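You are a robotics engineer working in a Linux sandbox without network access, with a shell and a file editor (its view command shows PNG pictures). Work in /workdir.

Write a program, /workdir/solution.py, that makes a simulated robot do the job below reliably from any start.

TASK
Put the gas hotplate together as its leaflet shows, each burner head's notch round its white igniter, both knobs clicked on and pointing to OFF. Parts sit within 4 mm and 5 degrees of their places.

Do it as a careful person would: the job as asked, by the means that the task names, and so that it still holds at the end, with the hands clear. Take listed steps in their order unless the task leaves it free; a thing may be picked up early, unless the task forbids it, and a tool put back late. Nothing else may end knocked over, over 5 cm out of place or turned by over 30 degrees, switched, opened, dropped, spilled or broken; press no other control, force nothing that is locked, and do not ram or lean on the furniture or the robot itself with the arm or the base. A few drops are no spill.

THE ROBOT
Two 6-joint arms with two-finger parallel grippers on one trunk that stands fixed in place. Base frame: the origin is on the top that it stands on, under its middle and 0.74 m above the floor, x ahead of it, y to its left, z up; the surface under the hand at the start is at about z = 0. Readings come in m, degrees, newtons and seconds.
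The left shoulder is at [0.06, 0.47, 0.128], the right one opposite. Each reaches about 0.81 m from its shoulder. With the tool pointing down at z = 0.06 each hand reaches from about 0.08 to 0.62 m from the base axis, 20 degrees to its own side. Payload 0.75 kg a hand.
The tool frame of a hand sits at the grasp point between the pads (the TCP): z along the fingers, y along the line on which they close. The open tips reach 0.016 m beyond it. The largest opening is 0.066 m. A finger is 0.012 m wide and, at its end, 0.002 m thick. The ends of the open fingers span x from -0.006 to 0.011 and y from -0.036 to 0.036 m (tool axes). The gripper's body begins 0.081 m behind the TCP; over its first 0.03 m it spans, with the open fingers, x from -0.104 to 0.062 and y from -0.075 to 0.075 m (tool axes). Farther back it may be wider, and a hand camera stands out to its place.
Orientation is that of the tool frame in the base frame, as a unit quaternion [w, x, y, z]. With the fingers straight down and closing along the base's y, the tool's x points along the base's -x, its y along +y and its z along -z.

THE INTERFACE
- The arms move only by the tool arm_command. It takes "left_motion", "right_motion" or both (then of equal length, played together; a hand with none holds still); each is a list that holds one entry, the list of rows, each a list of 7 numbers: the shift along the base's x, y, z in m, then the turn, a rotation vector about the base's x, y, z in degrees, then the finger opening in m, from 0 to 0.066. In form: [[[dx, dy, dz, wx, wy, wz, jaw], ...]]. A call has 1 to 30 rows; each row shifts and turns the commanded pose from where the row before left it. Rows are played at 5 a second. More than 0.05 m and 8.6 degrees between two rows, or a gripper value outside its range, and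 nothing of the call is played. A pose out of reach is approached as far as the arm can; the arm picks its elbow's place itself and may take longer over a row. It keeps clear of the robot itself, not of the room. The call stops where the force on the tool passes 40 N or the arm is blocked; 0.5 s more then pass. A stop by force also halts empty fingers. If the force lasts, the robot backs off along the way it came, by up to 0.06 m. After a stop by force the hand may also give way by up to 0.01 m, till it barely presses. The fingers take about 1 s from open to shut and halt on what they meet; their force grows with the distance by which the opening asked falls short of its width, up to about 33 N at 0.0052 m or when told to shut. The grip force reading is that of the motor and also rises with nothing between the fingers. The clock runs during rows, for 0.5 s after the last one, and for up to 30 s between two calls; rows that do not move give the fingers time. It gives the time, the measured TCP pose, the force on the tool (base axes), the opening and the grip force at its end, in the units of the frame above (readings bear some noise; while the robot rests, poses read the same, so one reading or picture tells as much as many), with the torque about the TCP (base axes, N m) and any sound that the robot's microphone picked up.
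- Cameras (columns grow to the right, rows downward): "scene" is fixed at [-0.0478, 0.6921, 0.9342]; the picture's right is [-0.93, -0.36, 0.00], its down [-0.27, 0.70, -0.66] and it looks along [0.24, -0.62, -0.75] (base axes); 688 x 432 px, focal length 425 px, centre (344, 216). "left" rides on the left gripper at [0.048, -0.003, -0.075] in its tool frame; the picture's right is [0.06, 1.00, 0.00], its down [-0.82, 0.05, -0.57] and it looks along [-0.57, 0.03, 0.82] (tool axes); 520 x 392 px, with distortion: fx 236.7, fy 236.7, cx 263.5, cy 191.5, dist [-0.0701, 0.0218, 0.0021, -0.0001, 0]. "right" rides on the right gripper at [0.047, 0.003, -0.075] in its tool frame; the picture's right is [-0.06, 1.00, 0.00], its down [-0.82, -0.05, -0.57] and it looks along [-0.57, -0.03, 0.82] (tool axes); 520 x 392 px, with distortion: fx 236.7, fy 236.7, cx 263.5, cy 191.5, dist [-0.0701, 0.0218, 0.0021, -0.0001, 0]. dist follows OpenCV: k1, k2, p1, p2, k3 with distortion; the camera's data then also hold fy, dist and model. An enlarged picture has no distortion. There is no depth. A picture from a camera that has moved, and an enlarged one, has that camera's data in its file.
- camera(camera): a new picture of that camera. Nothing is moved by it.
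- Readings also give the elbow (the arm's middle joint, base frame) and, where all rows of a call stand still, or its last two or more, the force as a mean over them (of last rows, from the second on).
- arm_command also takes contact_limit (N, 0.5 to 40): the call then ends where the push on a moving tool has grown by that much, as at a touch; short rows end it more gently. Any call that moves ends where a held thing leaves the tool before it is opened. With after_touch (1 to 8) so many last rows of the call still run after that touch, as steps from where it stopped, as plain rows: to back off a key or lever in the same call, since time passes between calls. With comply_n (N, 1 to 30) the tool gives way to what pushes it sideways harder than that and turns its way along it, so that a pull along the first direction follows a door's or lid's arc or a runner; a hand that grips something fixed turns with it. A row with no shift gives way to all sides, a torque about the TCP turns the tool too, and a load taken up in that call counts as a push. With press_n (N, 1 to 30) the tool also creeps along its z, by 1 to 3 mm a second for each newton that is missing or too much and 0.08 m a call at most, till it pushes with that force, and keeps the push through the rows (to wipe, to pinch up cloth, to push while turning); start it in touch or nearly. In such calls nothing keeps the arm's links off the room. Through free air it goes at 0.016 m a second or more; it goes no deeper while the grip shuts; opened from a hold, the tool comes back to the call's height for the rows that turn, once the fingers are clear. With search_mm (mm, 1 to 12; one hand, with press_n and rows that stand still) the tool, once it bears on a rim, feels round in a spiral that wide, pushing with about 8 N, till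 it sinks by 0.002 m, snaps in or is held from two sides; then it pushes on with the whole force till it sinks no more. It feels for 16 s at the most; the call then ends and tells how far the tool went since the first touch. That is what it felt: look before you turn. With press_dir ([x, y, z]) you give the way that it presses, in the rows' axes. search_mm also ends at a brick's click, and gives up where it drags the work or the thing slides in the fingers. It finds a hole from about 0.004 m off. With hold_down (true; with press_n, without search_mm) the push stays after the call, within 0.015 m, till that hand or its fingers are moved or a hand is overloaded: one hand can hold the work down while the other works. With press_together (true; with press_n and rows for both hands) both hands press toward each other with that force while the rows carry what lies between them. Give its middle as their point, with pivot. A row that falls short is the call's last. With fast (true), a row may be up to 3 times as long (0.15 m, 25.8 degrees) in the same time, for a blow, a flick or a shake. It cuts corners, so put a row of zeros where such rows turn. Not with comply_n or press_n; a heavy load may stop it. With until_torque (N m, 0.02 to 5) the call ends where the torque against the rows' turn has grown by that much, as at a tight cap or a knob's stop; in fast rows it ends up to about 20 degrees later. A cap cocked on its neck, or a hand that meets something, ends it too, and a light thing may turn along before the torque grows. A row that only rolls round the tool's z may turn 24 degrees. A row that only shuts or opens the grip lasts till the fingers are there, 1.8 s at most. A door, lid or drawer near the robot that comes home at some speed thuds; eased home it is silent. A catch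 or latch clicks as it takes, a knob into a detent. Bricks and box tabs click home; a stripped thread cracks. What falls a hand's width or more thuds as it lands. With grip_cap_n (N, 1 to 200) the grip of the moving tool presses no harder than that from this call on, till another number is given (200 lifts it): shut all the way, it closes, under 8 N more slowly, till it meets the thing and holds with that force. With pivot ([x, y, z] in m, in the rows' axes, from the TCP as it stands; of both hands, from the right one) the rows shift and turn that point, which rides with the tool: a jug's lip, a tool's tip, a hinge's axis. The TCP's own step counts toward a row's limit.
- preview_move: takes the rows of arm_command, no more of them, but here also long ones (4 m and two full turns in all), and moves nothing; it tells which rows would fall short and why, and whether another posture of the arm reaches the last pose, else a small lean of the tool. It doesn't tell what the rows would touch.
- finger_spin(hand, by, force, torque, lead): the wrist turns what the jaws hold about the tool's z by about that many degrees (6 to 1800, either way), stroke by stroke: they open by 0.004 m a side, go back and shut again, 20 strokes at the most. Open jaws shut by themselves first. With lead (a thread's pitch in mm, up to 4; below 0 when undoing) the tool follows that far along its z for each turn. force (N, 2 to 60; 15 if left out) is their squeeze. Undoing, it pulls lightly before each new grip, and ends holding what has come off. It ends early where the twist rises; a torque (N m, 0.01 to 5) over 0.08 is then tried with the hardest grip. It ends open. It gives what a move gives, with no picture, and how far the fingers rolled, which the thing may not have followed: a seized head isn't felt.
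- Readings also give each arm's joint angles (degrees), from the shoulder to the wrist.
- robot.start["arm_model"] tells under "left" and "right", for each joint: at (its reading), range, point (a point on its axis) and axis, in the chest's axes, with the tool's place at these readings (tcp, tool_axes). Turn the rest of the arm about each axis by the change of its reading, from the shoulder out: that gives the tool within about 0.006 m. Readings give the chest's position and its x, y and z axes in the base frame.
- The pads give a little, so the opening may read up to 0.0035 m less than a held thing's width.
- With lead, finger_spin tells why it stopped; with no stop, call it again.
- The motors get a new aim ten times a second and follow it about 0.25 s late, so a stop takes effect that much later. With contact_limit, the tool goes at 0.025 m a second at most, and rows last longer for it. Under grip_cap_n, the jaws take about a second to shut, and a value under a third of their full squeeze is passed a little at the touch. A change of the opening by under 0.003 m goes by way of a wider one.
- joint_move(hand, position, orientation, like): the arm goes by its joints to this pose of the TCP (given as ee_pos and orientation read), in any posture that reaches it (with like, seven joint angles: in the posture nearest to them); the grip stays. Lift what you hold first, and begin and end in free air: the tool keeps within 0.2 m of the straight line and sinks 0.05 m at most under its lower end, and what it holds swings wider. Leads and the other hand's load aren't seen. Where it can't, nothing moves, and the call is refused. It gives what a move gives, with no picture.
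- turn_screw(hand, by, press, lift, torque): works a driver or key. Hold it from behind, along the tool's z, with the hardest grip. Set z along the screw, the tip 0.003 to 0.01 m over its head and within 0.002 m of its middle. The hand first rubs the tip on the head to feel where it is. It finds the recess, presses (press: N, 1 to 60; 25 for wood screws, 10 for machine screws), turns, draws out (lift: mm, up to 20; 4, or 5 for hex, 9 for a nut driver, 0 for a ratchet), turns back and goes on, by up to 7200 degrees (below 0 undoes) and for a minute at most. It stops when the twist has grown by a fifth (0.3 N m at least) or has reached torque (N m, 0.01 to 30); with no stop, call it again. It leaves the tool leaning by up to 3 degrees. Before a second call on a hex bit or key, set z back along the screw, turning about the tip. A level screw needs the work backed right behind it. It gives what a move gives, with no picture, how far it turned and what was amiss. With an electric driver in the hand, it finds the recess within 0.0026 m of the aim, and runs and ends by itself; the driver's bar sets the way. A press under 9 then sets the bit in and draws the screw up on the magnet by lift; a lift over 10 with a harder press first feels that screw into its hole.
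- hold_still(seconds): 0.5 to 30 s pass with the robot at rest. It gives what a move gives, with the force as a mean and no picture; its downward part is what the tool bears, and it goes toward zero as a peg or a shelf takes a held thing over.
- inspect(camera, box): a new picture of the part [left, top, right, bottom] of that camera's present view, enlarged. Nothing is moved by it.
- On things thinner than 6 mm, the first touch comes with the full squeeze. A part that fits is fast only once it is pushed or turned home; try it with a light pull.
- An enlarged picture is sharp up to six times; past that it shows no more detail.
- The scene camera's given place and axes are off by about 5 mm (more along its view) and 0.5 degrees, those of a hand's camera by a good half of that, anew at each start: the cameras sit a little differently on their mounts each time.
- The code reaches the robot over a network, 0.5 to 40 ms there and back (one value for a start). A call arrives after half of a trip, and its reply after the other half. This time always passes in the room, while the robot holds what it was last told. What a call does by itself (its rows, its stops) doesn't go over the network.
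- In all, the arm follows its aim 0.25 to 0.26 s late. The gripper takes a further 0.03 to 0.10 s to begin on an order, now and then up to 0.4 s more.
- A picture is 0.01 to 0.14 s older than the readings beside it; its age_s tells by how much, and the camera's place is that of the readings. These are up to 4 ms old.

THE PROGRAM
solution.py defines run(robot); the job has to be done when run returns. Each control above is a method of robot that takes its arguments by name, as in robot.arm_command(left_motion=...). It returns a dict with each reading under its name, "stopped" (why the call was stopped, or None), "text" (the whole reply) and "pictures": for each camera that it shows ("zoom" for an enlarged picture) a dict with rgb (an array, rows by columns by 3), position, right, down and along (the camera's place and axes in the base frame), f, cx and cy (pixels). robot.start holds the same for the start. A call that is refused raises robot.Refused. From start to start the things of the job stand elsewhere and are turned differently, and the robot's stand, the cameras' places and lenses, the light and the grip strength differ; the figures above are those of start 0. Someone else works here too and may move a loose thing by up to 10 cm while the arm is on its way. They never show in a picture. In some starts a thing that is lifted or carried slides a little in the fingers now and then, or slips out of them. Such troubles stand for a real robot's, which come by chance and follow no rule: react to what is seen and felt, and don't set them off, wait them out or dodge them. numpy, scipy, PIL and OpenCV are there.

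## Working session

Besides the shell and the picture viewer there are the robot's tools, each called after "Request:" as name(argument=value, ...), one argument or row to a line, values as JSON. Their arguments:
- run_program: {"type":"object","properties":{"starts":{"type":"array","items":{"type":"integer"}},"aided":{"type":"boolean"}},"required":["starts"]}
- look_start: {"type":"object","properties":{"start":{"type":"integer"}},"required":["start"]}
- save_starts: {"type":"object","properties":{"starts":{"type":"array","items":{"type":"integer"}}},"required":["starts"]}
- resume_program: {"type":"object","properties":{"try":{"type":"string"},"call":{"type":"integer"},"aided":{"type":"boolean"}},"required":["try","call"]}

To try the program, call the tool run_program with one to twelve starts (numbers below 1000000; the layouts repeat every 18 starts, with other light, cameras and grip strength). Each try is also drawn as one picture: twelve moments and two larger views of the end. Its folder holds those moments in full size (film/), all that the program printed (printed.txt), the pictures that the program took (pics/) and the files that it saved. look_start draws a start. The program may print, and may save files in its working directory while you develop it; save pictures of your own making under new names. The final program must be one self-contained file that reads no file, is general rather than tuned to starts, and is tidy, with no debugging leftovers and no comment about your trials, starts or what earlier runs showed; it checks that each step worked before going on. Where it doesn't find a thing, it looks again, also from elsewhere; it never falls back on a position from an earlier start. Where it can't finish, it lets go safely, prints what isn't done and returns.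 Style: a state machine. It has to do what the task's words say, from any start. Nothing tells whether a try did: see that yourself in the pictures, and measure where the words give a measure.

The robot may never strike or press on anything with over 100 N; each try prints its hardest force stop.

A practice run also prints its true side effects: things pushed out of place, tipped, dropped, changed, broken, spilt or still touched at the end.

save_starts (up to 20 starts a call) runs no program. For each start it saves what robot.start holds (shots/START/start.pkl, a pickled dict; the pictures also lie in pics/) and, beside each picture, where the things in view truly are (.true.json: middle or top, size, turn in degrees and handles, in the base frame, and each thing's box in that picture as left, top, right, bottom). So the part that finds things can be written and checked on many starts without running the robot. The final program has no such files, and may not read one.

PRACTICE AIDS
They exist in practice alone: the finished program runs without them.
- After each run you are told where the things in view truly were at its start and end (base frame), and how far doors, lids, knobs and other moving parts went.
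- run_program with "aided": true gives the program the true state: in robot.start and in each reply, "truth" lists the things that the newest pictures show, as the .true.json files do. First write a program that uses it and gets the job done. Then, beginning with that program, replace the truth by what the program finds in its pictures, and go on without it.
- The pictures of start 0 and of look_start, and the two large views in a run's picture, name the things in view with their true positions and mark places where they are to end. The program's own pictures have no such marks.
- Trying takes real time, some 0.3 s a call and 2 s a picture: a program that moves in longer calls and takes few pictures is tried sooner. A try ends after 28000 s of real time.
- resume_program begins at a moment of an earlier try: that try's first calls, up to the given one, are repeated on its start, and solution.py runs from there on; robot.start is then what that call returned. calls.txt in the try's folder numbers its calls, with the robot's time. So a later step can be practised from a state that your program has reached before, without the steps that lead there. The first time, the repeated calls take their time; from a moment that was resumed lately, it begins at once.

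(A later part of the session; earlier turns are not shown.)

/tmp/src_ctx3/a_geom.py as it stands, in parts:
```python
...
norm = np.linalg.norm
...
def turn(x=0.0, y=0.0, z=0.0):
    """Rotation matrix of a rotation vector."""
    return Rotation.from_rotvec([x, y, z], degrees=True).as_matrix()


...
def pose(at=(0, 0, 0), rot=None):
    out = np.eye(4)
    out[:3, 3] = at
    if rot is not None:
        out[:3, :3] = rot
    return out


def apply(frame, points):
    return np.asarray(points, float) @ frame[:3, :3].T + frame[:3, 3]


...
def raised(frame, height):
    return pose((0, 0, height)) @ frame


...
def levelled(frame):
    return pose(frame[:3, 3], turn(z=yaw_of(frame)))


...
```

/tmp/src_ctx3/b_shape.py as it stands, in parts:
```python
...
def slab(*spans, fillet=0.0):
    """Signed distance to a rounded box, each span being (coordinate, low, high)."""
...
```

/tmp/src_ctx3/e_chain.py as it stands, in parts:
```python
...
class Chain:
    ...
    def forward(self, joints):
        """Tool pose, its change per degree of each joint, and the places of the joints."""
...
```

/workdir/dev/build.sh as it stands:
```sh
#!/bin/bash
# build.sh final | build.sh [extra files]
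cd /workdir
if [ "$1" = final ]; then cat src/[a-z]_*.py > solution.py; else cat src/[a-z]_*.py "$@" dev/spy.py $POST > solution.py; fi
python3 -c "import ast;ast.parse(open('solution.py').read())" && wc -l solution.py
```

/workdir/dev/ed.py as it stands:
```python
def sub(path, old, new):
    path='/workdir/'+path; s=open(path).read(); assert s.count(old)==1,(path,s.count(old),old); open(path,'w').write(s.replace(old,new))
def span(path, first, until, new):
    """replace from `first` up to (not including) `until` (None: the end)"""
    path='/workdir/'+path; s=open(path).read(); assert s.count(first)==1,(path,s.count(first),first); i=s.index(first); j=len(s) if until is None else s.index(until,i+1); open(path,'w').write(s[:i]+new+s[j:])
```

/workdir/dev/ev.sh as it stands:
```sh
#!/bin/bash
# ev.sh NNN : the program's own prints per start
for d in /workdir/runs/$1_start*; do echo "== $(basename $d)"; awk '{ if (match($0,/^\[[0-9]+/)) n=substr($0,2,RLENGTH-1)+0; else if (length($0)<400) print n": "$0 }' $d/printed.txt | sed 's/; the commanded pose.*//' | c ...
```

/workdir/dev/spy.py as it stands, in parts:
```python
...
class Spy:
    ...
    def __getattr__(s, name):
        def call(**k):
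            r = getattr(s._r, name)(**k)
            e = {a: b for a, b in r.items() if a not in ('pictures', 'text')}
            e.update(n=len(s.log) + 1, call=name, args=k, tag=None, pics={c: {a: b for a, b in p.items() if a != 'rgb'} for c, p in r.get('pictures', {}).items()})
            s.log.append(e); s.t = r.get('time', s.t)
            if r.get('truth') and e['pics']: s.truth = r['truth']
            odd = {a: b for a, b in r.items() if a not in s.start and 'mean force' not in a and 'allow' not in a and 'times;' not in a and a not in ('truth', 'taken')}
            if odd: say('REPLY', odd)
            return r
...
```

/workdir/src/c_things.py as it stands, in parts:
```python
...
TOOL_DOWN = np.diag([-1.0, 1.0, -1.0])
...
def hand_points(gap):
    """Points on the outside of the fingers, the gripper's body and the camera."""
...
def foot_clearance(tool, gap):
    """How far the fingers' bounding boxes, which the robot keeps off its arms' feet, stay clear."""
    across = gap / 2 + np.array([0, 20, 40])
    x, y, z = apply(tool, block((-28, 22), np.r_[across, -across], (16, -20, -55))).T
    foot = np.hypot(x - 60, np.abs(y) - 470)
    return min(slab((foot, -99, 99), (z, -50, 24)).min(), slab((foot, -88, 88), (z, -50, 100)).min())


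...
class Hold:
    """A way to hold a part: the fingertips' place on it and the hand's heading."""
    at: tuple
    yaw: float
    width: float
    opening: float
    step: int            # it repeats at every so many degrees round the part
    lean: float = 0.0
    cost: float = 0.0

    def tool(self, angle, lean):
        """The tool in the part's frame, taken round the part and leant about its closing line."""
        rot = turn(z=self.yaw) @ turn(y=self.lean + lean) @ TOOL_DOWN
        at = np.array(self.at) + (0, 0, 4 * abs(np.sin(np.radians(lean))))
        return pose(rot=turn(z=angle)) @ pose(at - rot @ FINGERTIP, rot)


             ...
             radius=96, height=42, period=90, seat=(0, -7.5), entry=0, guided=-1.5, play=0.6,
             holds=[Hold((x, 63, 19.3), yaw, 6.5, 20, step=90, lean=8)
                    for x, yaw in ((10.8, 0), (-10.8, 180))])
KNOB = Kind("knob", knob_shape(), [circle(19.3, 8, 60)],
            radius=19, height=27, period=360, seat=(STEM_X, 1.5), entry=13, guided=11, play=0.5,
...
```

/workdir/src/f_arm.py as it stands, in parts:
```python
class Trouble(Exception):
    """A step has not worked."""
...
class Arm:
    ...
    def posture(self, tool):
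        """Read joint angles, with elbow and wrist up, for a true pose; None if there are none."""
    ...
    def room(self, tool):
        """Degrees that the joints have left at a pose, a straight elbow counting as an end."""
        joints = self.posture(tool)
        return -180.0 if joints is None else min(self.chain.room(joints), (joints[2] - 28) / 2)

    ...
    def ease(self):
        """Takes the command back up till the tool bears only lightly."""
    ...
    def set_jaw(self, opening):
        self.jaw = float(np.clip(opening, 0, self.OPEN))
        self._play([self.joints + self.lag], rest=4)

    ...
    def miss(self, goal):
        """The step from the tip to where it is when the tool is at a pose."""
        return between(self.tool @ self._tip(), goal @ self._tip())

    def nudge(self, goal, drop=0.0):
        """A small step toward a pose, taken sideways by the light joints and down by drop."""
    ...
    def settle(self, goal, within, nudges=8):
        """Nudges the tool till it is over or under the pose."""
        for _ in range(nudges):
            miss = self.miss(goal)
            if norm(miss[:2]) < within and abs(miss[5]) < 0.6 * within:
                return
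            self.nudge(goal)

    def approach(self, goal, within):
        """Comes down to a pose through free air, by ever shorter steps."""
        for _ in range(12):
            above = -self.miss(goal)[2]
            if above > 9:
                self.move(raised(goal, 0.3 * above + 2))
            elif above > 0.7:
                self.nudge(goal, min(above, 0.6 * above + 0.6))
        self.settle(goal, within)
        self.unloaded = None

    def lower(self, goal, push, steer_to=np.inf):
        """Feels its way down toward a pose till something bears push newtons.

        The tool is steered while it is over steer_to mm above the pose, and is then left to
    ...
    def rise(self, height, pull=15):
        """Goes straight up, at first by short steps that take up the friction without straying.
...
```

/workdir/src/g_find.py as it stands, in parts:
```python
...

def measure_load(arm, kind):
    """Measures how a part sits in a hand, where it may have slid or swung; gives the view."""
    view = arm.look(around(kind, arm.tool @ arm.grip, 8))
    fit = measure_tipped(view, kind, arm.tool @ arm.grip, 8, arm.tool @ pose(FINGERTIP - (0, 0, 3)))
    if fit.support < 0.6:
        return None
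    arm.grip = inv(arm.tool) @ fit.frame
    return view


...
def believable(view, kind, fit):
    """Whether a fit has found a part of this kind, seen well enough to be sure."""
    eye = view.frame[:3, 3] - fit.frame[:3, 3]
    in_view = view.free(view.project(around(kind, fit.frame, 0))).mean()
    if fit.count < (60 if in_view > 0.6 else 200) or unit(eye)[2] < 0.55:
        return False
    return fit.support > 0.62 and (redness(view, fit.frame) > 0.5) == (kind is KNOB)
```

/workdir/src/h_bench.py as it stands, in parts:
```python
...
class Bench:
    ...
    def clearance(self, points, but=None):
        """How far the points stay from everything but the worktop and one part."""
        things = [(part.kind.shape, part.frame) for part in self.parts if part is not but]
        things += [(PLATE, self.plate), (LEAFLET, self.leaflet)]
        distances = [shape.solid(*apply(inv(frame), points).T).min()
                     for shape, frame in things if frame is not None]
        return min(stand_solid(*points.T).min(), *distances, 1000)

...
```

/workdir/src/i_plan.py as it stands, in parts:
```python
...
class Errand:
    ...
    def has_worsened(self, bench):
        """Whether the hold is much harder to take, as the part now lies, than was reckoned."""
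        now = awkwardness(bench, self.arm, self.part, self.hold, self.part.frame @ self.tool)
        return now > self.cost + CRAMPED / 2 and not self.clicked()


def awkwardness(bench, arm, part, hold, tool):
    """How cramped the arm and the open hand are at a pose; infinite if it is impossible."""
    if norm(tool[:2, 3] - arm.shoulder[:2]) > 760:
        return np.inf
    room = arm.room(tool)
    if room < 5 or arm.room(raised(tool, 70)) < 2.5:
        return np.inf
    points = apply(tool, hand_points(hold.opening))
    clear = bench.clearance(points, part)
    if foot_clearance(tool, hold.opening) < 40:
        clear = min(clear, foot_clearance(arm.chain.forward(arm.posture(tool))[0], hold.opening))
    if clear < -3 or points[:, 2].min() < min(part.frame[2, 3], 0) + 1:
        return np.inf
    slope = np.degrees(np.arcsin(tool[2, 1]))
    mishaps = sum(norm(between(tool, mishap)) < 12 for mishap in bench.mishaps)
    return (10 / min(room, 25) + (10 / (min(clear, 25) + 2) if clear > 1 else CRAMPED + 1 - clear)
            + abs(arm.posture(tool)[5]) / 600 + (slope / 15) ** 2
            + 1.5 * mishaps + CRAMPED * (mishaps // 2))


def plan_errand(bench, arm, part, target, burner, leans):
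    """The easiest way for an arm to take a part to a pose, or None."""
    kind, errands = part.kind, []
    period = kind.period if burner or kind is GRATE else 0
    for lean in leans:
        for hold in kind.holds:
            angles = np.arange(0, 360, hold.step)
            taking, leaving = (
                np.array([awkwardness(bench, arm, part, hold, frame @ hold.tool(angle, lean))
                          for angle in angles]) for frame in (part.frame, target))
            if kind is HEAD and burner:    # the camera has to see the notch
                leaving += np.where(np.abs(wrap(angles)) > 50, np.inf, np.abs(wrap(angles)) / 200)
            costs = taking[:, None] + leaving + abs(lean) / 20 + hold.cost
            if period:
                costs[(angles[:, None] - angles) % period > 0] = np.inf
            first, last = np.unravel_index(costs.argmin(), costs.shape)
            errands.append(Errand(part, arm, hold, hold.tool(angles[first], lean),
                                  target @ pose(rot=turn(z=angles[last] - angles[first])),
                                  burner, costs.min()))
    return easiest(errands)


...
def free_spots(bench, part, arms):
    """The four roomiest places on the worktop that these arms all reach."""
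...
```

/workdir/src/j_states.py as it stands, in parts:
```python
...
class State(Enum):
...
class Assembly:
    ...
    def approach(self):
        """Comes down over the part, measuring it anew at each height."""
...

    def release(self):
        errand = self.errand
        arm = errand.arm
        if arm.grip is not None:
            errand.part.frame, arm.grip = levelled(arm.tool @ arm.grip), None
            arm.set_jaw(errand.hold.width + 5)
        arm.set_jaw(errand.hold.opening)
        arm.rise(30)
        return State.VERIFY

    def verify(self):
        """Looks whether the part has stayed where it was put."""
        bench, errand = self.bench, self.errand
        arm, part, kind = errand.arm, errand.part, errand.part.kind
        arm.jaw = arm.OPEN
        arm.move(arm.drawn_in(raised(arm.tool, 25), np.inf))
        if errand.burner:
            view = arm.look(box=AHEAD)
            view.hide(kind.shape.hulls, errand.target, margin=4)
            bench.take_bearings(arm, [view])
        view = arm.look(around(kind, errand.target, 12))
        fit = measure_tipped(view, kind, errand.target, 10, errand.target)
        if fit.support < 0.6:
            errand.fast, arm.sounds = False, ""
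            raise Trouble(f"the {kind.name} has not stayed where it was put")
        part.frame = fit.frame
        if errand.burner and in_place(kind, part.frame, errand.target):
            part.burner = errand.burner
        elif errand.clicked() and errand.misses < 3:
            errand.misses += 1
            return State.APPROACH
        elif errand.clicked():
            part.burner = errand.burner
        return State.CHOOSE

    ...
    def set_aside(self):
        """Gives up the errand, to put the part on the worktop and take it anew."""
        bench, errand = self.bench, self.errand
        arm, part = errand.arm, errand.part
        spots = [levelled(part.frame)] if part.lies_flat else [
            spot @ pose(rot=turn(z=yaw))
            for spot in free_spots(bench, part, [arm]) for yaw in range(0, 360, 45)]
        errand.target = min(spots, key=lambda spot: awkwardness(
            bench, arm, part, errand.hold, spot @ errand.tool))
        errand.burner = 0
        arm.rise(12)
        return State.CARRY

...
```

```bash
cd /workdir/dev; cat > /tmp/e1.py <<'EOF'
from ed import *
sub('src/c_things.py','''    foot = np.hypot(x - 60, np.abs(y) - 470)
    return min(slab((foot, -99, 99), (z, -50, 24)).min(), slab((foot, -88, 88), (z, -50, 100)).min())
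''','''    foot = np.hypot(x - 60, np.abs(y) - 470)
    return np.min([slab((foot, -99, 99), (z, -50, 24)), slab((foot, -88, 88), (z, -50, 100))])
''')
sub('src/c_things.py','''    lean: float = 0.0
''','''    cant: float = 0.0    # by which the inner fingertip is raised
''')
sub('src/c_things.py','''rot = turn(z=self.yaw) @ turn(y=self.lean + lean) @ TOOL_DOWN''','''rot = turn(x=-self.cant) @ turn(z=self.yaw) @ turn(y=lean) @ TOOL_DOWN''')
sub('src/c_things.py','''             holds=[Hold((x, 63, 19.3), yaw, 6.5, 20, step=90, lean=8)
                    for x, yaw in ((10.8, 0), (-10.8, 180))])
''','''             holds=[Hold((0, 46.7, 28.3), yaw, 39, 52, step=90, cant=5) for yaw in (0, 180)]
             + [Hold((60.5, 60.5, 15), yaw, 18.5, 32, step=90, cost=4) for yaw in (-45, 135)])
''')
sub('src/i_plan.py','''        now = awkwardness(bench, self.arm, self.part, self.hold, self.part.frame @ self.tool)
''','''        tool = self.part.frame @ self.tool
        now = awkwardness(bench, self.arm, self.part, tool, self.hold.opening)
''')
sub('src/i_plan.py','''def awkwardness(bench, arm, part, hold, tool):
    """How cramped the arm and the open hand are at a pose; infinite if it is impossible."""''','''def awkwardness(bench, arm, part, tool, gap):
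    """How cramped the arm and the hand are at a pose; infinite if it is impossible."""''')
sub('src/i_plan.py','''    points = apply(tool, hand_points(hold.opening))
    clear = bench.clearance(points, part)
    if foot_clearance(tool, hold.opening) < 40:
        clear = min(clear, foot_clearance(arm.chain.forward(arm.posture(tool))[0], hold.opening))
''','''    points = apply(tool, hand_points(gap))
    clear = bench.clearance(points, part)
    if foot_clearance(tool, gap) < 40:
        clear = min(clear, foot_clearance(arm.chain.forward(arm.posture(tool))[0], gap))
''')
sub('src/i_plan.py','''                np.array([awkwardness(bench, arm, part, hold, frame @ hold.tool(angle, lean))
                          for angle in angles]) for frame in (part.frame, target))
''','''                np.array([awkwardness(bench, arm, part, frame @ hold.tool(angle, lean), gap)
                          for angle in angles])
                for frame, gap in ((part.frame, hold.opening),
                                   (target, hold.width if burner else hold.opening)))
''')
sub('src/f_arm.py','''                self.nudge(goal, min(above, 0.6 * above + 0.6))
        self.settle(goal, within)
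''','''                self.nudge(goal, min(above, 0.6 * above + 0.6))
            if self.force[2] > 14:
                self.unloaded = 0.0
                self.ease()
                raise Trouble("something is in the way of the hand")
        self.settle(goal, within)
''')
sub('src/g_find.py','fit.support > 0.62 and','fit.support > 0.68 and')
sub('src/j_states.py','''        measure_load(arm, kind)
        goal = errand.goal()
        hanging = -apply(goal @ arm.grip, np.vstack(kind.shape.hulls))[:, 2].min()
        arm.approach(raised(goal, max(hanging, 0) + 10), within=1.5)
''','''        seen = measure_load(arm, kind)
        goal = errand.goal()
        hanging = -apply(goal @ arm.grip, np.vstack(kind.shape.hulls))[:, 2].min()
        arm.approach(raised(goal, max(hanging, 0) + 10 if seen else 2 * kind.radius), within=1.5)
''')
span('src/j_states.py','    def release(self):','    def verify(self):','''    def release(self):
        """Opens the fingers, no further than they have room to, and lifts them off."""
        errand = self.errand
        arm, part, hold = errand.arm, errand.part, errand.hold
        if arm.grip is not None:
            part.frame, arm.grip = levelled(arm.tool @ arm.grip), None
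            arm.set_jaw(max(hold.width, arm.gap) + 4)
        if self.bench.clearance(apply(arm.tool, hand_points(hold.opening)), part) < 1:
            arm.rise(7)
        arm.set_jaw(hold.opening)
        arm.rise(30)
        return State.VERIFY

''')
span('src/j_states.py','        spots = [levelled(part.frame)] if part.lies_flat','        errand.burner = 0','''        spots = [spot @ pose(rot=turn(z=yaw))
                 for spot in free_spots(bench, part, [arm]) for yaw in range(0, 360, 45)]
        if part.lies_flat and (norm(arm.miss(part.frame @ errand.tool)[:2]) < 30 or not spots):
            spots = [levelled(part.frame)]
        errand.target = min(spots, key=lambda spot: awkwardness(
            bench, arm, part, spot @ errand.tool, errand.hold.opening))
''')
sub('dev/spy.py',"and 'times;' not in a","and 'times;' not in a and 'so far' not in a")
EOF
cp /tmp/e1.py e1.py; python3 e1.py; rm e1.py; grep -h "so far" ../runs/015_start7/printed.txt | head -2; time python3 plan_test.py 0 1 2 3 4 6 7 8 2>&1 | cut -c1-420
```

```text
[904 1297s] REPLY {'stops so far': '1, the hardest at 42 N', 'stopped in row 3 (left hand)': 'the force on the tool passed its limit at 42 N (the readings are from after the stop); the commanded pose is now the measured one'}
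[905 1298s] REPLY {'stops so far': '1, the hardest at 42 N'}
0 10 10 27s pL1 c3.1 z95 | pR-1 c3.9 z95 | hL1 c2.3 z95 | hL(150, 10) c4.6 z95v | hR-1 c2.4 z95 | cL1 c3.6 z110 | cR-1 c3.6 z110 | gR-1 c3.6 z110 lean5 | gR1 c6.8 z125 | kR-1 c3.0 z95v | kR(156, -10) c8.9 z110 lean10 | kL1 c3.1 z95
1 10 10 32s pL1 c3.1 z95 | pL(132, 70) c4.8 z45 | pR-1 c3.2 z95 | hL1 c2.5 z95 | hL(138, -10) c4.6 z95 lean10 | hR-1 c2.2 z95 | cR-1 c3.5 z110 | cL1 c3.6 z110 | gR-1 c3.7 z95 lean5 | gR1 c6.8 z125 | kR-1 c3.0 z95v | kR(156, -10) c4.9 z45v | kL1 c3.1 z95
2 10 10 32s pL1 c3.1 z95 | pL(120, 100) c4.9 z45 | pR-1 c3.3 z95 | hL1 c2.6 z95 | hL(138, -10) c5.6 z95 lean10 | hR-1 c2.9 z95 | cR-1 c3.5 z110 | cL1 c3.6 z110 | gR-1 c3.7 z95 lean5 | gR1 c6.8 z125v | kR-1 c2.9 z95v | kR(156, -10) c4.9 z45v | kL1 c3.1 z95
3 10 10 24s pL1 c3.2 z95 | pL(120, 100) c4.9 z70v | pR-1 c3.3 z95 | hL1 c2.7 z95 | hL(138, -10) c5.0 z45v | hR-1 c2.6 z95 | cR-1 c3.8 z110v | cL1 c4.0 z110 | gR-1 c3.7 z95v lean5 | gR1 c4.0 z125 lean5 | kR-1 c3.0 z95v | kR1 c3.3 z95v
4 10 10 24s pL1 c3.2 z95 | pL(132, 70) c5.0 z95 | pR-1 c3.2 z95 | hL1 c2.6 z95 | hL(138, -10) c3.9 z45v | hR-1 c2.2 z95 | cR-1 c3.5 z110 | cL1 c4.0 z110 | gR-1 c3.6 z110 lean5 | gR1 c4.0 z125 lean5 | kR-1 c3.0 z95v | kR1 c3.4 z95v
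6 10 10 27s pL1 c3.1 z95 | pL(120, 100) c5.0 z95v | pR-1 c3.3 z95 | hL1 c2.3 z95 | hL(150, 10) c4.2 z95 | hR-1 c2.5 z95 | cR-1 c3.5 z110 | cL1 c3.7 z110 | gR-1 c3.6 z110 lean5 | gR1 c6.8 z125 | kR-1 c3.1 z95v | kR(156, -10) c5.1 z95v | kL1 c3.1 z95
7 10 10 26s pL1 c3.1 z95 | pL-1 c3.4 z95v | hL1 c2.5 z95 | hL(102, -70) c6.0 z95v | hR-1 c4.0 z95 | cL1 c3.5 z110 | cR-1 c3.5 z110 | gR-1 c3.6 z110 lean5 | gR(90, 130) c7.4 z125 lean5 | gL1 c3.8 z110v lean5 | kR-1 c3.0 z95v | kR(114, -10) c5.6 z45v | kL1 c3.5 z95
8 10 10 26s pL1 c3.1 z95 | pL-1 c3.4 z95 | hL1 c2.4 z95 | hL(102, -70) c7.9 z95v | hR-1 c5.9 z95 | cR-1 c3.5 z110 | cL1 c4.6 z110 | gR-1 c3.7 z110 lean5 | gR(90, 130) c7.4 z200v lean5 | gL1 c3.8 z110v lean5 | kR-1 c3.0 z95v | kR(114, -10) c5.6 z45v | kL1 c3.5 z95
real	3m38.375s
user	3m36.341s
sys	0m0.407s
```

```bash
cd /workdir/dev; time python3 plan_test.py 9 10 11 13 14 15 16 17 2>&1 | cut -c1-420
```

```text
9 10 10 25s pL1 c3.2 z95 | pL(132, -70) c4.8 z95 | pR-1 c3.2 z95 | hL1 c2.6 z95 | hL(138, -30) c4.1 z45v | hR-1 c2.5 z95 | cR-1 c3.5 z110 | cL1 c4.1 z110 | gR-1 c3.7 z95 lean5 | gR1 c4.0 z125v lean5 | kR-1 c3.1 z95v | kR1 c6.5 z110v
10 10 10 31s pL1 c3.1 z95 | pL(132, 70) c4.8 z95 | pR-1 c3.2 z95 | hL1 c2.5 z95 | hL(138, -10) c5.0 z125v lean10 | hR-1 c2.4 z95 | cR-1 c3.5 z110 | cL1 c3.6 z110 | gR-1 c3.6 z95 lean5 | gR1 c6.8 z125 | kR-1 c2.9 z95v | kR(156, -10) c5.8 z95v | kL1 c3.1 z95
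11 10 10 23s pL1 c3.1 z95 | pL-1 c3.7 z95 | hL1 c2.3 z95 | hL(138, -10) c4.5 z95v | hR-1 c2.4 z95 | cL1 c3.5 z110 | cR-1 c3.7 z110 | gR-1 c3.6 z110 lean5 | gR(138, -50) c5.7 z95v lean5 | gL1 c3.8 z125 lean5 | kR-1 c3.1 z95v | kR(144, 10) c5.0 z45v | kL1 c3.2 z95
13 10 10 29s pL1 c3.1 z95 | pL(120, 100) c5.2 z95v | pR-1 c3.3 z95 | hL1 c2.4 z95 | hL(138, -10) c3.8 z45v | hR-1 c2.2 z95 | cL1 c3.6 z110 | cR-1 c4.4 z160v | gR-1 c3.6 z110 lean5 | gR1 c6.8 z125 | kR-1 c3.1 z95v | kR(156, -10) c4.9 z95v | kL1 c3.1 z95
14 10 10 24s pL1 c3.1 z95 | pL-1 c3.4 z95 | hL1 c2.2 z95 | hL(102, 80) c4.5 z95v | hR-1 c2.8 z95 | cL1 c3.5 z110 | cR-1 c3.5 z110v | gR-1 c3.6 z110 lean5 | gR(90, 130) c7.4 z125 lean5 | gL1 c3.8 z110v lean5 | kR-1 c2.9 z95v | kR(114, -10) c5.6 z45v | kL1 c3.4 z95
15 10 10 27s pL1 c3.1 z95 | pL(120, 100) c4.9 z95 | pR-1 c3.3 z95 | hL1 c2.3 z95 | hL(138, -10) c4.0 z95v | hR-1 c2.4 z95 | cL1 c3.6 z110 | cR-1 c3.6 z110 | gR-1 c3.6 z110 lean5 | gR1 c6.9 z125v | kR-1 c3.0 z95v | kR(156, -10) c4.9 z45v | kL1 c3.1 z95
16 10 10 26s pL1 c3.1 z95 | pL(120, 100) c4.9 z95 | pR-1 c3.3 z95 | hL1 c2.3 z95 | hL(138, -10) c4.1 z95v | hR-1 c2.6 z95 | cL1 c3.6 z110 | cR-1 c3.6 z110 | gR-1 c3.6 z110 lean5 | gR1 c6.8 z125v | kR-1 c3.0 z95v | kR(156, -10) c4.9 z95v | kL1 c3.1 z95
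17 10 10 36s pL1 c3.1 z95 | pL-1 c3.7 z95 | hL1 c2.2 z95 | hL(138, -10) c5.8 z95v lean20 | hR-1 c3.0 z95 | cL1 c3.5 z110 | cR-1 c3.7 z110 | gR-1 c3.7 z110 lean5 | gR(138, -50) c5.7 z110v lean5 | gL1 c3.8 z125 lean5 | kR-1 c3.9 z95v | kR(126, 10) c5.9 z110v | kL1 c3.2 z95
real	3m41.598s
user	3m39.207s
sys	0m0.689s
```

```bash
cd /workdir; dev/build.sh; awk 'length>100 {print FILENAME": "FNR}' src/*.py
```

```text
2173 solution.py
```

Request:
run_program(
  starts=[7,8,24,28,32,33,34,35],
  aided=true,
)

```text
start 7: the program ran to its end; ended at 1709 s after 1247 calls; force stops 0; side effects: none; picture: runs/017_start7/film.png
truly, at the start (base frame, m): drip pan middle [0.47, 0.383, 0.01], turned -87.0 degrees; burner head middle [0.462, 0.544, 0.01], turned -65.0 degrees; burner cap middle [0.226, 0.468, 0.008], turned -105.0 degrees; small grate middle [0.364, -0.237, 0.021], turned 85.0 degrees; drip pan middle [0.069, 0.188, 0.01], turned -1.0 degrees; burner head middle [0.186, 0.563, 0.01], turned -24.0 degrees; burner cap middle [0.225, -0.468, 0.008], turned 140.0 degrees; small grate middle [0.187, -0.261, 0.021], turned 170.0 degrees; red knob middle [0.408, -0.393, 0.014], turned 128.0 degrees; red knob middle [0.477, -0.389, 0.014], turned -47.0 degrees; gas hotplate middle [0.298, 0.035, 0.039], turned -90.0 degrees; hotplate leaflet middle [0.559, -0.034, 0.133], turned -89.0 degrees
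truly, at the end (base frame, m): drip pan middle [0.321, -0.052, 0.063], turned 133.0 degrees; burner head middle [0.32, 0.124, 0.072], turned -90.0 degrees; burner cap middle [0.32, 0.125, 0.084], turned -165.0 degrees; small grate middle [0.32, 0.123, 0.078], turned 180.0 degrees; drip pan middle [0.32, 0.124, 0.063], turned 42.0 degrees; burner head middle [0.32, -0.052, 0.072], turned -89.0 degrees; burner cap middle [0.32, -0.051, 0.084], turned -162.0 degrees; small grate middle [0.319, -0.054, 0.078], turned -180.0 degrees; red knob middle [0.212, -0.053, 0.08], turned -90.0 degrees; red knob middle [0.212, 0.123, 0.08], turned -90.0 degrees; coffee filter ring middle [0.305, -0.795, 0.013], turned -90.0 degrees; coffee basket middle [0.355, -0.915, 0.023], turned -90.0 degrees; linen tray middle [0.325, 0.92, 0.023], turned 0.0 degrees; pump stem middle [0.235, -0.985, 0.08], turned -90.0 degrees
                                                                                                                                                                                                                                                                                                                                                                                                                                                                                                                                                                                                                                                                                                                                                                                                                                                                                                                                                                                                                                                                                                                                                                                                                                                                                                                                                                                                                                                                                                                                        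                                                                                                                                                                                                                                                                                                                                                                                                                                                                                                                                                                                                                                                                                                                                                                                                                                                                                                                                                                                                                                                          .

start 8: the program ran to its end; ended at 1618 s after 1255 calls; force stops 0; side effects: none; picture: runs/017_start8/film.png
truly, at the start (base frame, m): drip pan middle [0.359, 0.375, 0.01], turned -84.0 degrees; burner head middle [0.501, 0.357, 0.01], turned -66.0 degrees; burner cap middle [0.2, 0.474, 0.008], turned 123.0 degrees; small grate middle [0.534, -0.296, 0.021], turned -20.0 degrees; drip pan middle [0.031, 0.267, 0.01], turned 178.0 degrees; burner head middle [0.331, 0.544, 0.01], turned -29.0 degrees; burner cap middle [0.336, -0.287, 0.008], turned 53.0 degrees; small grate middle [0.093, -0.282, 0.021], turned 124.0 degrees; red knob middle [0.251, -0.448, 0.014], turned 136.0 degrees; red knob middle [0.398, -0.39, 0.014], turned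 -118.0 degrees; gas hotplate middle [0.298, 0.035, 0.039], turned -90.0 degrees; hotplate leaflet middle [0.583, 0.041, 0.133], turned -92.0 degrees; coffee filter ring middle [0.305, -0.795, 0.013], turned -90.0 degrees
truly, at the end (base frame, m): drip pan middle [0.32, 0.122, 0.063], turned -116.0 degrees; burner head middle [0.32, -0.052, 0.072], turned -90.0 degrees; burner cap middle [0.319, 0.123, 0.084], turned 47.0 degrees; small grate middle [0.32, -0.053, 0.078], turned 1.0 degrees; drip pan middle [0.321, -0.055, 0.063], turned -78.0 degrees; burner head middle [0.319, 0.123, 0.072], turned -90.0 degrees; burner cap middle [0.32, -0.051, 0.084], turned 83.0 degrees; small grate middle [0.32, 0.123, 0.078], turned 90.0 degrees; red knob middle [0.212, -0.053, 0.08], turned -90.0 degrees; coffee filter ring middle [0.305, -0.795, 0.013], turned -90.0 degrees; coffee basket middle [0.355, -0.915, 0.023], turned -90.0 degrees; linen tray middle [0.325, 0.92, 0.023], turned 0.0 degrees; pump stem middle [0.235, -0.985, 0.08], turned -90.0 degrees
                                                                                                                                                                                                                                                                                                                                                                                                                                                                                                                                                                                                                                                                                                                                                                                                                                                                                                                                                                                                                                                                                                                                                                                                                                                                                                                                                                           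                                                                                                                                                                                                                                                                                                                                                                                                                                                                                                                                                                                                                                                                                                                                                                                                                                                                                                                                                                                                                                                                                                                                                                                                                       .

start 24: the program ran to its end; ended at 1651 s after 1324 calls; force stops 0; side effects: none; picture: runs/017_start24/film.png
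truly, at the start (base frame, m): drip pan middle [0.578, 0.313, 0.01], turned 43.0 degrees; burner head middle [0.552, 0.459, 0.01], turned 112.0 degrees; burner cap middle [0.215, 0.478, 0.008], turned 83.0 degrees; small grate middle [0.439, -0.297, 0.021], turned -82.0 degrees; drip pan middle [0.2, 0.315, 0.01], turned -134.0 degrees; burner head middle [0.342, 0.402, 0.01], turned 50.0 degrees; burner cap middle [0.542, -0.5, 0.008], turned 6.0 degrees; small grate middle [0.252, -0.342, 0.021], turned 93.0 degrees; red knob middle [0.59, -0.372, 0.014], turned 19.0 degrees; red knob middle [0.311, -0.524, 0.014], turned 155.0 degrees; gas hotplate middle [0.349, -0.015, 0.039], turned -90.0 degrees; hotplate leaflet middle [0.636, -0.002, 0.133], turned -89.0 degrees
truly, at the end (base frame, m): drip pan middle [0.369, -0.103, 0.063], turned -44.0 degrees; burner head middle [0.367, 0.072, 0.072], turned -89.0 degrees; burner cap middle [0.367, 0.072, 0.084], turned 38.0 degrees; small grate middle [0.37, -0.104, 0.078], turned -90.0 degrees; drip pan middle [0.366, 0.071, 0.063], turned -131.0 degrees; burner head middle [0.369, -0.104, 0.072], turned -90.0 degrees; burner cap middle [0.369, -0.103, 0.084], turned 50.0 degrees; small grate middle [0.366, 0.071, 0.078], turned -180.0 degrees; red knob middle [0.259, 0.071, 0.08], turned -90.0 degrees; red knob middle [0.261, -0.105, 0.08], turned -90.0 degrees; coffee filter ring middle [0.355, -0.845, 0.013], turned -90.0 degrees; linen tray middle [0.375, 0.87, 0.023], turned 0.0 degrees; coffee basket middle [0.405, -0.965, 0.023], turned -90.0 degrees
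                                                                                                                                                                                                                                                                                                                                                                                                                                                                                                                                                                                                                                                                                                                                                                                                                                                                                                                                                                                                                                                                                                                                                                                                                                                                                                                                                                                                                                                                                                                                                                                                                                                                                                                                                                                                                                                                                                                                                                                                                                                                                                                                                                                                                                                                                                                                                                                                                                                                                                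                                                                                                  .

start 28: the program ran to its end; ended at 1561 s after 1178 calls; force stops 0; side effects: none; picture: runs/017_start28/film.png
truly, at the start (base frame, m): drip pan middle [0.434, 0.31, 0.01], turned -88.0 degrees; burner head middle [0.638, 0.353, 0.01], turned -120.0 degrees; burner cap middle [0.309, 0.469, 0.008], turned 167.0 degrees; small grate middle [0.44, -0.304, 0.021], turned 159.0 degrees; drip pan middle [0.128, 0.242, 0.01], turned 109.0 degrees; burner head middle [0.43, 0.476, 0.01], turned -132.0 degrees; burner cap middle [0.296, -0.509, 0.008], turned 53.0 degrees; small grate middle [0.141, -0.206, 0.021], turned 88.0 degrees; red knob middle [0.609, -0.325, 0.014], turned -89.0 degrees; red knob middle [0.291, -0.402, 0.014], turned -59.0 degrees; gas hotplate middle [0.349, -0.015, 0.039], turned -90.0 degrees; hotplate leaflet middle [0.632, 0.043, 0.133], turned -86.0 degrees
truly, at the end (base frame, m): drip pan middle [0.37, 0.072, 0.063], turned -94.0 degrees; burner head middle [0.371, -0.103, 0.072], turned -86.0 degrees; burner cap middle [0.37, 0.072, 0.084], turned 122.0 degrees; small grate middle [0.371, 0.073, 0.078], turned 90.0 degrees; drip pan middle [0.371, -0.103, 0.063], turned 169.0 degrees; burner head middle [0.37, 0.073, 0.072], turned -90.0 degrees; burner cap middle [0.372, -0.103, 0.084], turned 115.0 degrees; small grate middle [0.37, -0.103, 0.078], turned 90.0 degrees; red knob middle [0.262, 0.073, 0.08], turned -90.0 degrees; red knob middle [0.262, -0.103, 0.08], turned -90.0 degrees; coffee filter ring middle [0.355, -0.845, 0.013], turned -90.0 degrees; linen tray middle [0.375, 0.87, 0.023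], turned 0.0 degrees
                                                                                                                                                                                                                                                                                                                                                                                                                                                                                                                                                                                                                                                                                                                                                                                                                                                                                                                                                                                                                                                                                                                                                                                                                                                                                                                                                                                                                                                                                                                                                                                                                                                                                                                                                                                                                                                                                                                                                                                                                                                                                                                                                                                                                                                                                                                                                                                                                                                                          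                                                                                                                        .

start 32: the program ran to its end; ended at 1468 s after 1125 calls; force stops 0; side effects: none; picture: runs/017_start32/film.png
truly, at the start (base frame, m): drip pan middle [0.401, 0.331, 0.01], turned -84.0 degrees; burner head middle [0.536, 0.392, 0.01], turned -163.0 degrees; burner cap middle [0.061, 0.259, 0.008], turned 165.0 degrees; small grate middle [0.412, -0.277, 0.021], turned -89.0 degrees; drip pan middle [0.251, 0.361, 0.01], turned -104.0 degrees; burner head middle [0.435, 0.464, 0.01], turned 40.0 degrees; burner cap middle [0.541, -0.41, 0.008], turned -39.0 degrees; small grate middle [0.222, -0.303, 0.021], turned -98.0 degrees; red knob middle [0.254, -0.48, 0.014], turned -101.0 degrees; red knob middle [0.435, -0.408, 0.014], turned -46.0 degrees; gas hotplate middle [0.298, 0.035, 0.039], turned -90.0 degrees; hotplate leaflet middle [0.579, 0.022, 0.133], turned -89.0 degrees
truly, at the end (base frame, m): drip pan middle [0.321, -0.055, 0.063], turned -57.0 degrees; burner head middle [0.321, -0.053, 0.072], turned -90.0 degrees; burner cap middle [0.321, 0.123, 0.084], turned -151.0 degrees; small grate middle [0.32, 0.123, 0.078], turned 1.0 degrees; drip pan middle [0.32, 0.122, 0.063], turned -116.0 degrees; burner head middle [0.32, 0.123, 0.072], turned -88.0 degrees; burner cap middle [0.322, -0.053, 0.084], turned 5.0 degrees; small grate middle [0.32, -0.054, 0.078], turned -90.0 degrees; red knob middle [0.212, -0.053, 0.08], turned -90.0 degrees; red knob middle [0.212, 0.123, 0.08], turned -90.0 degrees; coffee filter ring middle [0.305, -0.795, 0.013], turned -90.0 degrees; coffee basket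 middle [0.355, -0.915, 0.023], turned -90.0 degrees; linen tray middle [0.325, 0.92, 0.023], turned 0.0 degrees; pump stem middle [0.235, -0.985, 0.08], turned -90.0 degrees
                                                                                                                                                                                                                                                                                                                                                                                                                                                                                                                                                                                                                                                                                                                                                                                                                                                                                                                                                                                                                                                                                                                                                                                                                                                                                                                                                                                                                                                                                                                                                                                                                                                                                                                                                                                                                                                                                                                                                                                                                                                                                                                                                                                                                                                                                                                 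                                                                                                                                                                                                                                                                                 .

start 33: the program ran to its end; ended at 1571 s after 1208 calls; force stops 0; side effects: none; picture: runs/017_start33/film.png
truly, at the start (base frame, m): drip pan middle [0.458, 0.263, 0.01], turned -82.0 degrees; burner head middle [0.536, 0.395, 0.01], turned 40.0 degrees; burner cap middle [0.23, 0.462, 0.008], turned -51.0 degrees; small grate middle [0.535, -0.378, 0.021], turned 168.0 degrees; drip pan middle [0.288, 0.336, 0.01], turned 109.0 degrees; burner head middle [0.431, 0.424, 0.01], turned -57.0 degrees; burner cap middle [0.402, -0.277, 0.008], turned 19.0 degrees; small grate middle [0.231, -0.361, 0.021], turned 12.0 degrees; red knob middle [0.238, -0.495, 0.014], turned 106.0 degrees; red knob middle [0.381, -0.436, 0.014], turned -130.0 degrees; gas hotplate middle [0.349, -0.015, 0.039], turned -90.0 degrees; hotplate leaflet middle [0.608, -0.057, 0.133], turned -89.0 degrees
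truly, at the end (base frame, m): drip pan middle [0.371, -0.102, 0.063], turned -124.0 degrees; burner head middle [0.37, 0.074, 0.072], turned -90.0 degrees; burner cap middle [0.371, 0.074, 0.084], turned -97.0 degrees; small grate middle [0.371, 0.073, 0.078], turned -180.0 degrees; drip pan middle [0.372, 0.074, 0.063], turned 58.0 degrees; burner head middle [0.371, -0.103, 0.072], turned -91.0 degrees; burner cap middle [0.372, -0.102, 0.084], turned 4.0 degrees; small grate middle [0.371, -0.103, 0.078], turned 90.0 degrees; red knob middle [0.262, 0.073, 0.08], turned -90.0 degrees; red knob middle [0.262, -0.103, 0.08], turned -90.0 degrees; coffee filter ring middle [0.355, -0.845, 0.013], turned -90.0 degrees; linen tray middle [0.375, 0.87, 0.023], turned 0.0 degrees; coffee basket middle [0.405, -0.965, 0.023], turned -90.0 degrees
                                                                                                                                                                                                                                                                                                                                                                                                                                                                                                                                                                                                                                                                                                                                                                                                                                                                                                                                                                                                                                                                                                                                                                                                                                                                                                                                                                                                                                                                                                                                                                                                     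                                                                                                                                                                                                                                                                                                                                                                                                                                                                                                                                                                                                                                                                                                                                                                                                                                                                                                                                                                                             .

start 34: the program ran to its end; ended at 1402 s after 1121 calls; force stops 0; side effects: none; picture: runs/017_start34/film.png
truly, at the start (base frame, m): drip pan middle [0.44, 0.385, 0.01], turned 177.0 degrees; burner head middle [0.323, 0.35, 0.01], turned 85.0 degrees; burner cap middle [0.334, 0.512, 0.008], turned -154.0 degrees; small grate middle [0.48, -0.326, 0.021], turned -86.0 degrees; drip pan middle [0.15, 0.305, 0.01], turned -74.0 degrees; burner head middle [0.457, 0.521, 0.01], turned -18.0 degrees; burner cap middle [0.498, -0.452, 0.008], turned -60.0 degrees; small grate middle [0.259, -0.303, 0.021], turned -108.0 degrees; red knob middle [0.373, -0.481, 0.014], turned 75.0 degrees; red knob middle [0.573, -0.53, 0.014], turned -46.0 degrees; gas hotplate middle [0.349, -0.015, 0.039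], turned -90.0 degrees; hotplate leaflet middle [0.587, 0.071, 0.133], turned -90.0 degrees
truly, at the end (base frame, m): drip pan middle [0.37, -0.103, 0.063], turned 155.0 degrees; burner head middle [0.37, 0.073, 0.072], turned -91.0 degrees; burner cap middle [0.371, 0.072, 0.084], turned 161.0 degrees; small grate middle [0.37, 0.073, 0.078], turned -90.0 degrees; drip pan middle [0.372, 0.074, 0.063], turned -76.0 degrees; burner head middle [0.371, -0.103, 0.072], turned -90.0 degrees; burner cap middle [0.372, -0.103, 0.084], turned 60.0 degrees; small grate middle [0.371, -0.104, 0.078], turned -90.0 degrees; red knob middle [0.262, -0.103, 0.08], turned -90.0 degrees; red knob middle [0.262, 0.073, 0.08], turned -90.0 degrees; coffee filter ring middle [0.355, -0.845, 0.013], turned -90.0 degrees; linen tray middle [0.375, 0.87, 0.023], turned 0.0 degrees; coffee basket middle [0.405, -0.965, 0.023], turned -90.0 degrees
                                                                                                                                                                                                                                                                                                                                                                                                                                                                                                                                                                                                                                                                                                                                                                                                                                                                                                                                                                                                                                                                                                                                                                                                                                                                                                                                                                                                                                                                                                         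                                                                                                                                                                                                                                                                                                                                                                                                                                                                                                                                                                                                                                                                                                                                                                                                                                                                                                                                                                                                                                                                                         .

start 35: the program ran to its end; ended at 1494 s after 1152 calls; force stops 0; side effects: none; picture: runs/017_start35/film.png
truly, at the start (base frame, m): drip pan middle [0.46, 0.339, 0.01], turned -76.0 degrees; burner head middle [0.666, 0.382, 0.01], turned 69.0 degrees; burner cap middle [0.278, 0.474, 0.008], turned 168.0 degrees; small grate middle [0.497, -0.304, 0.021], turned -160.0 degrees; drip pan middle [0.187, 0.338, 0.01], turned 15.0 degrees; burner head middle [0.367, 0.483, 0.01], turned 111.0 degrees; burner cap middle [0.379, -0.442, 0.008], turned -125.0 degrees; small grate middle [0.153, -0.244, 0.021], turned 3.0 degrees; red knob middle [0.503, -0.116, 0.014], turned -92.0 degrees; red knob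 middle [0.21, -0.407, 0.014], turned 75.0 degrees; coffee filter ring middle [0.355, -0.795, 0.013], turned -90.0 degrees; coffee basket middle [0.405, -0.915, 0.023], turned -90.0 degrees; gas hotplate middle [0.348, 0.035, 0.039], turned -90.0 degrees
truly, at the end (base frame, m): drip pan middle [0.37, -0.053, 0.063], turned -26.0 degrees; burner head middle [0.369, -0.053, 0.072], turned -90.0 degrees; burner cap middle [0.368, 0.124, 0.084], turned 125.0 degrees; small grate middle [0.37, -0.054, 0.078], turned -180.0 degrees; drip pan middle [0.369, 0.122, 0.063], turned 0.0 degrees; burner head middle [0.369, 0.123, 0.072], turned -89.0 degrees; burner cap middle [0.369, -0.052, 0.084], turned -64.0 degrees; small grate middle [0.37, 0.124, 0.078], turned 180.0 degrees; red knob middle [0.262, 0.123, 0.08], turned -90.0 degrees; red knob middle [0.262, -0.053, 0.08], turned -90.0 degrees; coffee basket middle [0.405, -0.915, 0.023], turned -90.0 degrees; linen tray middle [0.375, 0.92, 0.023], turned 0.0 degrees; pump stem middle [0.285, -0.985, 0.08], turned -90.0 degrees
                                                                                                                                                                                                                                                                                                                                                                                                                                                                                                                                                                                                                                                                                                                                                                                                                                                                                                                                                                                                                                                                                                                                                                                                                                                                                                                                                 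                                                                                                                                                                                                                                                                                                                                                                                                                                                                                                                                                                                                                                                                                                                                                                                                                                                                                                                                                                                                                                                                                                                                                                                                                                                 .
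```

```bash
cd /workdir; dev/ev.sh 017 20; cat dev/grates.py; cd dev; python3 grates.py $(cd ../runs; ls -d 017_*) 2>&1 | cut -c1-230 | head -60
```

```text
== 017_start24
237: APPROACH: the drip pan is not where it was
1323: real 1562 s, cpu 107 s, pictures 260
== 017_start28
1177: real 1513 s, cpu 176 s, pictures 260
== 017_start32
1123: real 1394 s, cpu 125 s, pictures 239
== 017_start33
174: APPROACH: the drip pan is not where it was
1207: real 1471 s, cpu 137 s, pictures 262
== 017_start34
1120: real 1290 s, cpu 104 s, pictures 241
== 017_start35
1150: real 1384 s, cpu 113 s, pictures 248
== 017_start7
707: GRASP: stopped in row 3 (right hand): the held thing left the tool
1245: real 1543 s, cpu 175 s, pictures 282
== 017_start8
791: CARRY: stopped in row 14 (right hand): the held thing left the tool
836: CARRY: stopped in row 6 (right hand): the held thing left the tool
1253: real 1463 s, cpu 127 s, pictures 267
from core import *
import sys,re
for run in sys.argv[1:]:
    L,P=load(run); N=pickle.load(open(f'/workdir/runs/{run}/notes.pkl','rb'))
    S=[m for m in N if m['what']=='state']; k=0
    for i,m in enumerate(S):
        if m['name']=='grasp' and m['kind']=='grate':
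            end=next(s['n'] for s in S[i:] if s['name'] in('release','recover','finish'))
            g=[];f=0
            for e in L[m['n']:end]:
                for side in('left','right'):
                    a=e['args'].get(side+'_motion')
                    if a and a[0][0][6]==0: g.append(round(e[side+'_finger_gap']*1000,1)); f=max(f,e[side+'_gripper_force']); sd=side[0]
            out=[]
            for v in sorted({x['view'] for x in N if x['what']=='measure' and m['n']<x['view']<=end})[:2]:
                x=max((x for x in N if x['what']=='measure' and x['view']==v),key=lambda x:x['support'])
                tool=inv(x['out'])@x['frame']@inv(L[v-1]['frame'])@L[v-1]['tool']
                tool=max((pose(rot=turn(z=a))@tool for a in(0,90,180,270)),key=lambda t:apply(t,FINGERTIP)[1])
                out.append(f"{apply(tool,FINGERTIP).round(1)} lean{np.degrees(np.arcsin(-tool[0,2]*np.sign(tool[0,3]))):.0f} cant{np.degrees(np.arcsin(tool[1,2])):.0f} yaw{wrap(yaw_of(tool),180):.0f}")
            k+=1
            if k<9 and g: print(run[4:],m['n'],sd,f'F{f:.0f}',g[0],g[min(4,len(g)-1)],g[-1],*out)
start24 705 r F22 40.3 40.3 40.1 [ 1.1 46.1 27.1] lean0 cant-5 yaw0 [ 1.1 46.1 27.1] lean0 cant-5 yaw0
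start24 793 r F22 18.6 18.5 17.6 [60.5 61.1 13.3] lean-0 cant-0 yaw-46 [60.3 61.1 13.6] lean-0 cant-0 yaw-45
start28 762 r F26 40.2 40.2 39.9 [-2.1 46.8 26.7] lean1 cant-5 yaw0 [-2.1 46.8 26.7] lean1 cant-5 yaw0
start28 833 r F26 17.8 17.8 17.7 [-59.6  61.7  15.1] lean-0 cant1 yaw46 [-60.2  61.7  15. ] lean6 cant-1 yaw48
start32 630 r F32 40.0 40.1 39.8 [-1.6 46.6 27. ] lean0 cant-5 yaw0 [-1.8 46.6 27. ] lean-0 cant-5 yaw0
start32 717 r F32 40.0 39.9 39.9 [-0.  46.2 27.1] lean0 cant-5 yaw-0 [ 0.1 46.1 27.1] lean0 cant-5 yaw0
start32 780 l F32 39.9 39.9 40.0 [-0.6 46.3 28. ] lean0 cant-5 yaw0 [-0.8 46.4 28. ] lean0 cant-5 yaw-0
start33 707 r F30 40.1 40.1 39.7 [-0.5 46.  27.5] lean-0 cant-5 yaw0 [-0.8 46.4 27.5] lean-0 cant-5 yaw0
start33 788 r F30 17.9 17.7 17.2 [-59.9  61.8  14.3] lean-1 cant-0 yaw45 [-59.9  61.9  14.5] lean-1 cant-0 yaw44
start33 867 l F30 17.4 17.4 17.4 [60.2 61.8 13.3] lean-3 cant1 yaw-46 [60.2 61.8 13.3] lean-3 cant2 yaw-46
start34 688 r F33 39.8 39.8 39.8 [-0.9 46.4 27.2] lean0 cant-5 yaw0 [-0.9 46.4 27.3] lean0 cant-5 yaw0
start34 774 r F34 17.8 17.8 17.3 [-60.2  61.3  15.3] lean-0 cant0 yaw47 [-60.1  61.4  15.6] lean1 cant2 yaw47
start35 645 r F33 39.9 39.7 39.5 [-0.5 46.3 26.1] lean-0 cant-4 yaw-0 [-0.4 46.3 26.2] lean-0 cant-4 yaw-0
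start35 732 r F34 39.8 39.7 39.7 [ 0.3 46.8 28.4] lean-0 cant-4 yaw-0 [ 0.6 46.3 27.9] lean-0 cant-4 yaw-0
start35 799 l F33 39.9 39.9 39.9 [ 0.6 46.1 27.2] lean-0 cant-4 yaw0 [ 0.6 46.1 27.4] lean-0 cant-4 yaw0
start7 689 r F20 40.1 40.1 0.1
start7 766 r F20 40.3 40.3 40.0 [ 0.6 46.3 26.9] lean0 cant-5 yaw0 [ 0.6 46.3 26.8] lean0 cant-5 yaw0
start7 842 r F21 40.3 40.3 40.3 [-0.7 46.1 27.2] lean-0 cant-5 yaw0 [-0.6 46.2 27.5] lean-0 cant-5 yaw0
start7 907 l F20 40.0 40.0 40.0 [ 0.2 46.5 26.9] lean-0 cant-5 yaw-0 [ 0.3 46.6 26.8] lean0 cant-5 yaw-1
start8 687 r F27 40.1 40.1 39.5 [-1.  45.9 27.2] lean-0 cant-5 yaw-0 [-0.9 45.8 27.1] lean0 cant-5 yaw-0
start8 768 r F28 40.0 40.2 0.0 [ 1.9 45.8 29.8] lean15 cant-6 yaw1
start8 815 r F28 39.7 39.7 0.0 [ 1.3 45.9 27.6] lean1 cant-4 yaw0
start8 861 r F28 39.8 39.8 39.8 [-1.1 47.1 27.9] lean1 cant-5 yaw-0 [-0.8 46.8 27.5] lean1 cant-5 yaw-0
start8 924 l F27 40.1 40.1 39.9 [-0.1 46.1 26.7] lean-0 cant-5 yaw-0 [-0.3 46.2 27. ] lean-0 cant-5 yaw-0
```

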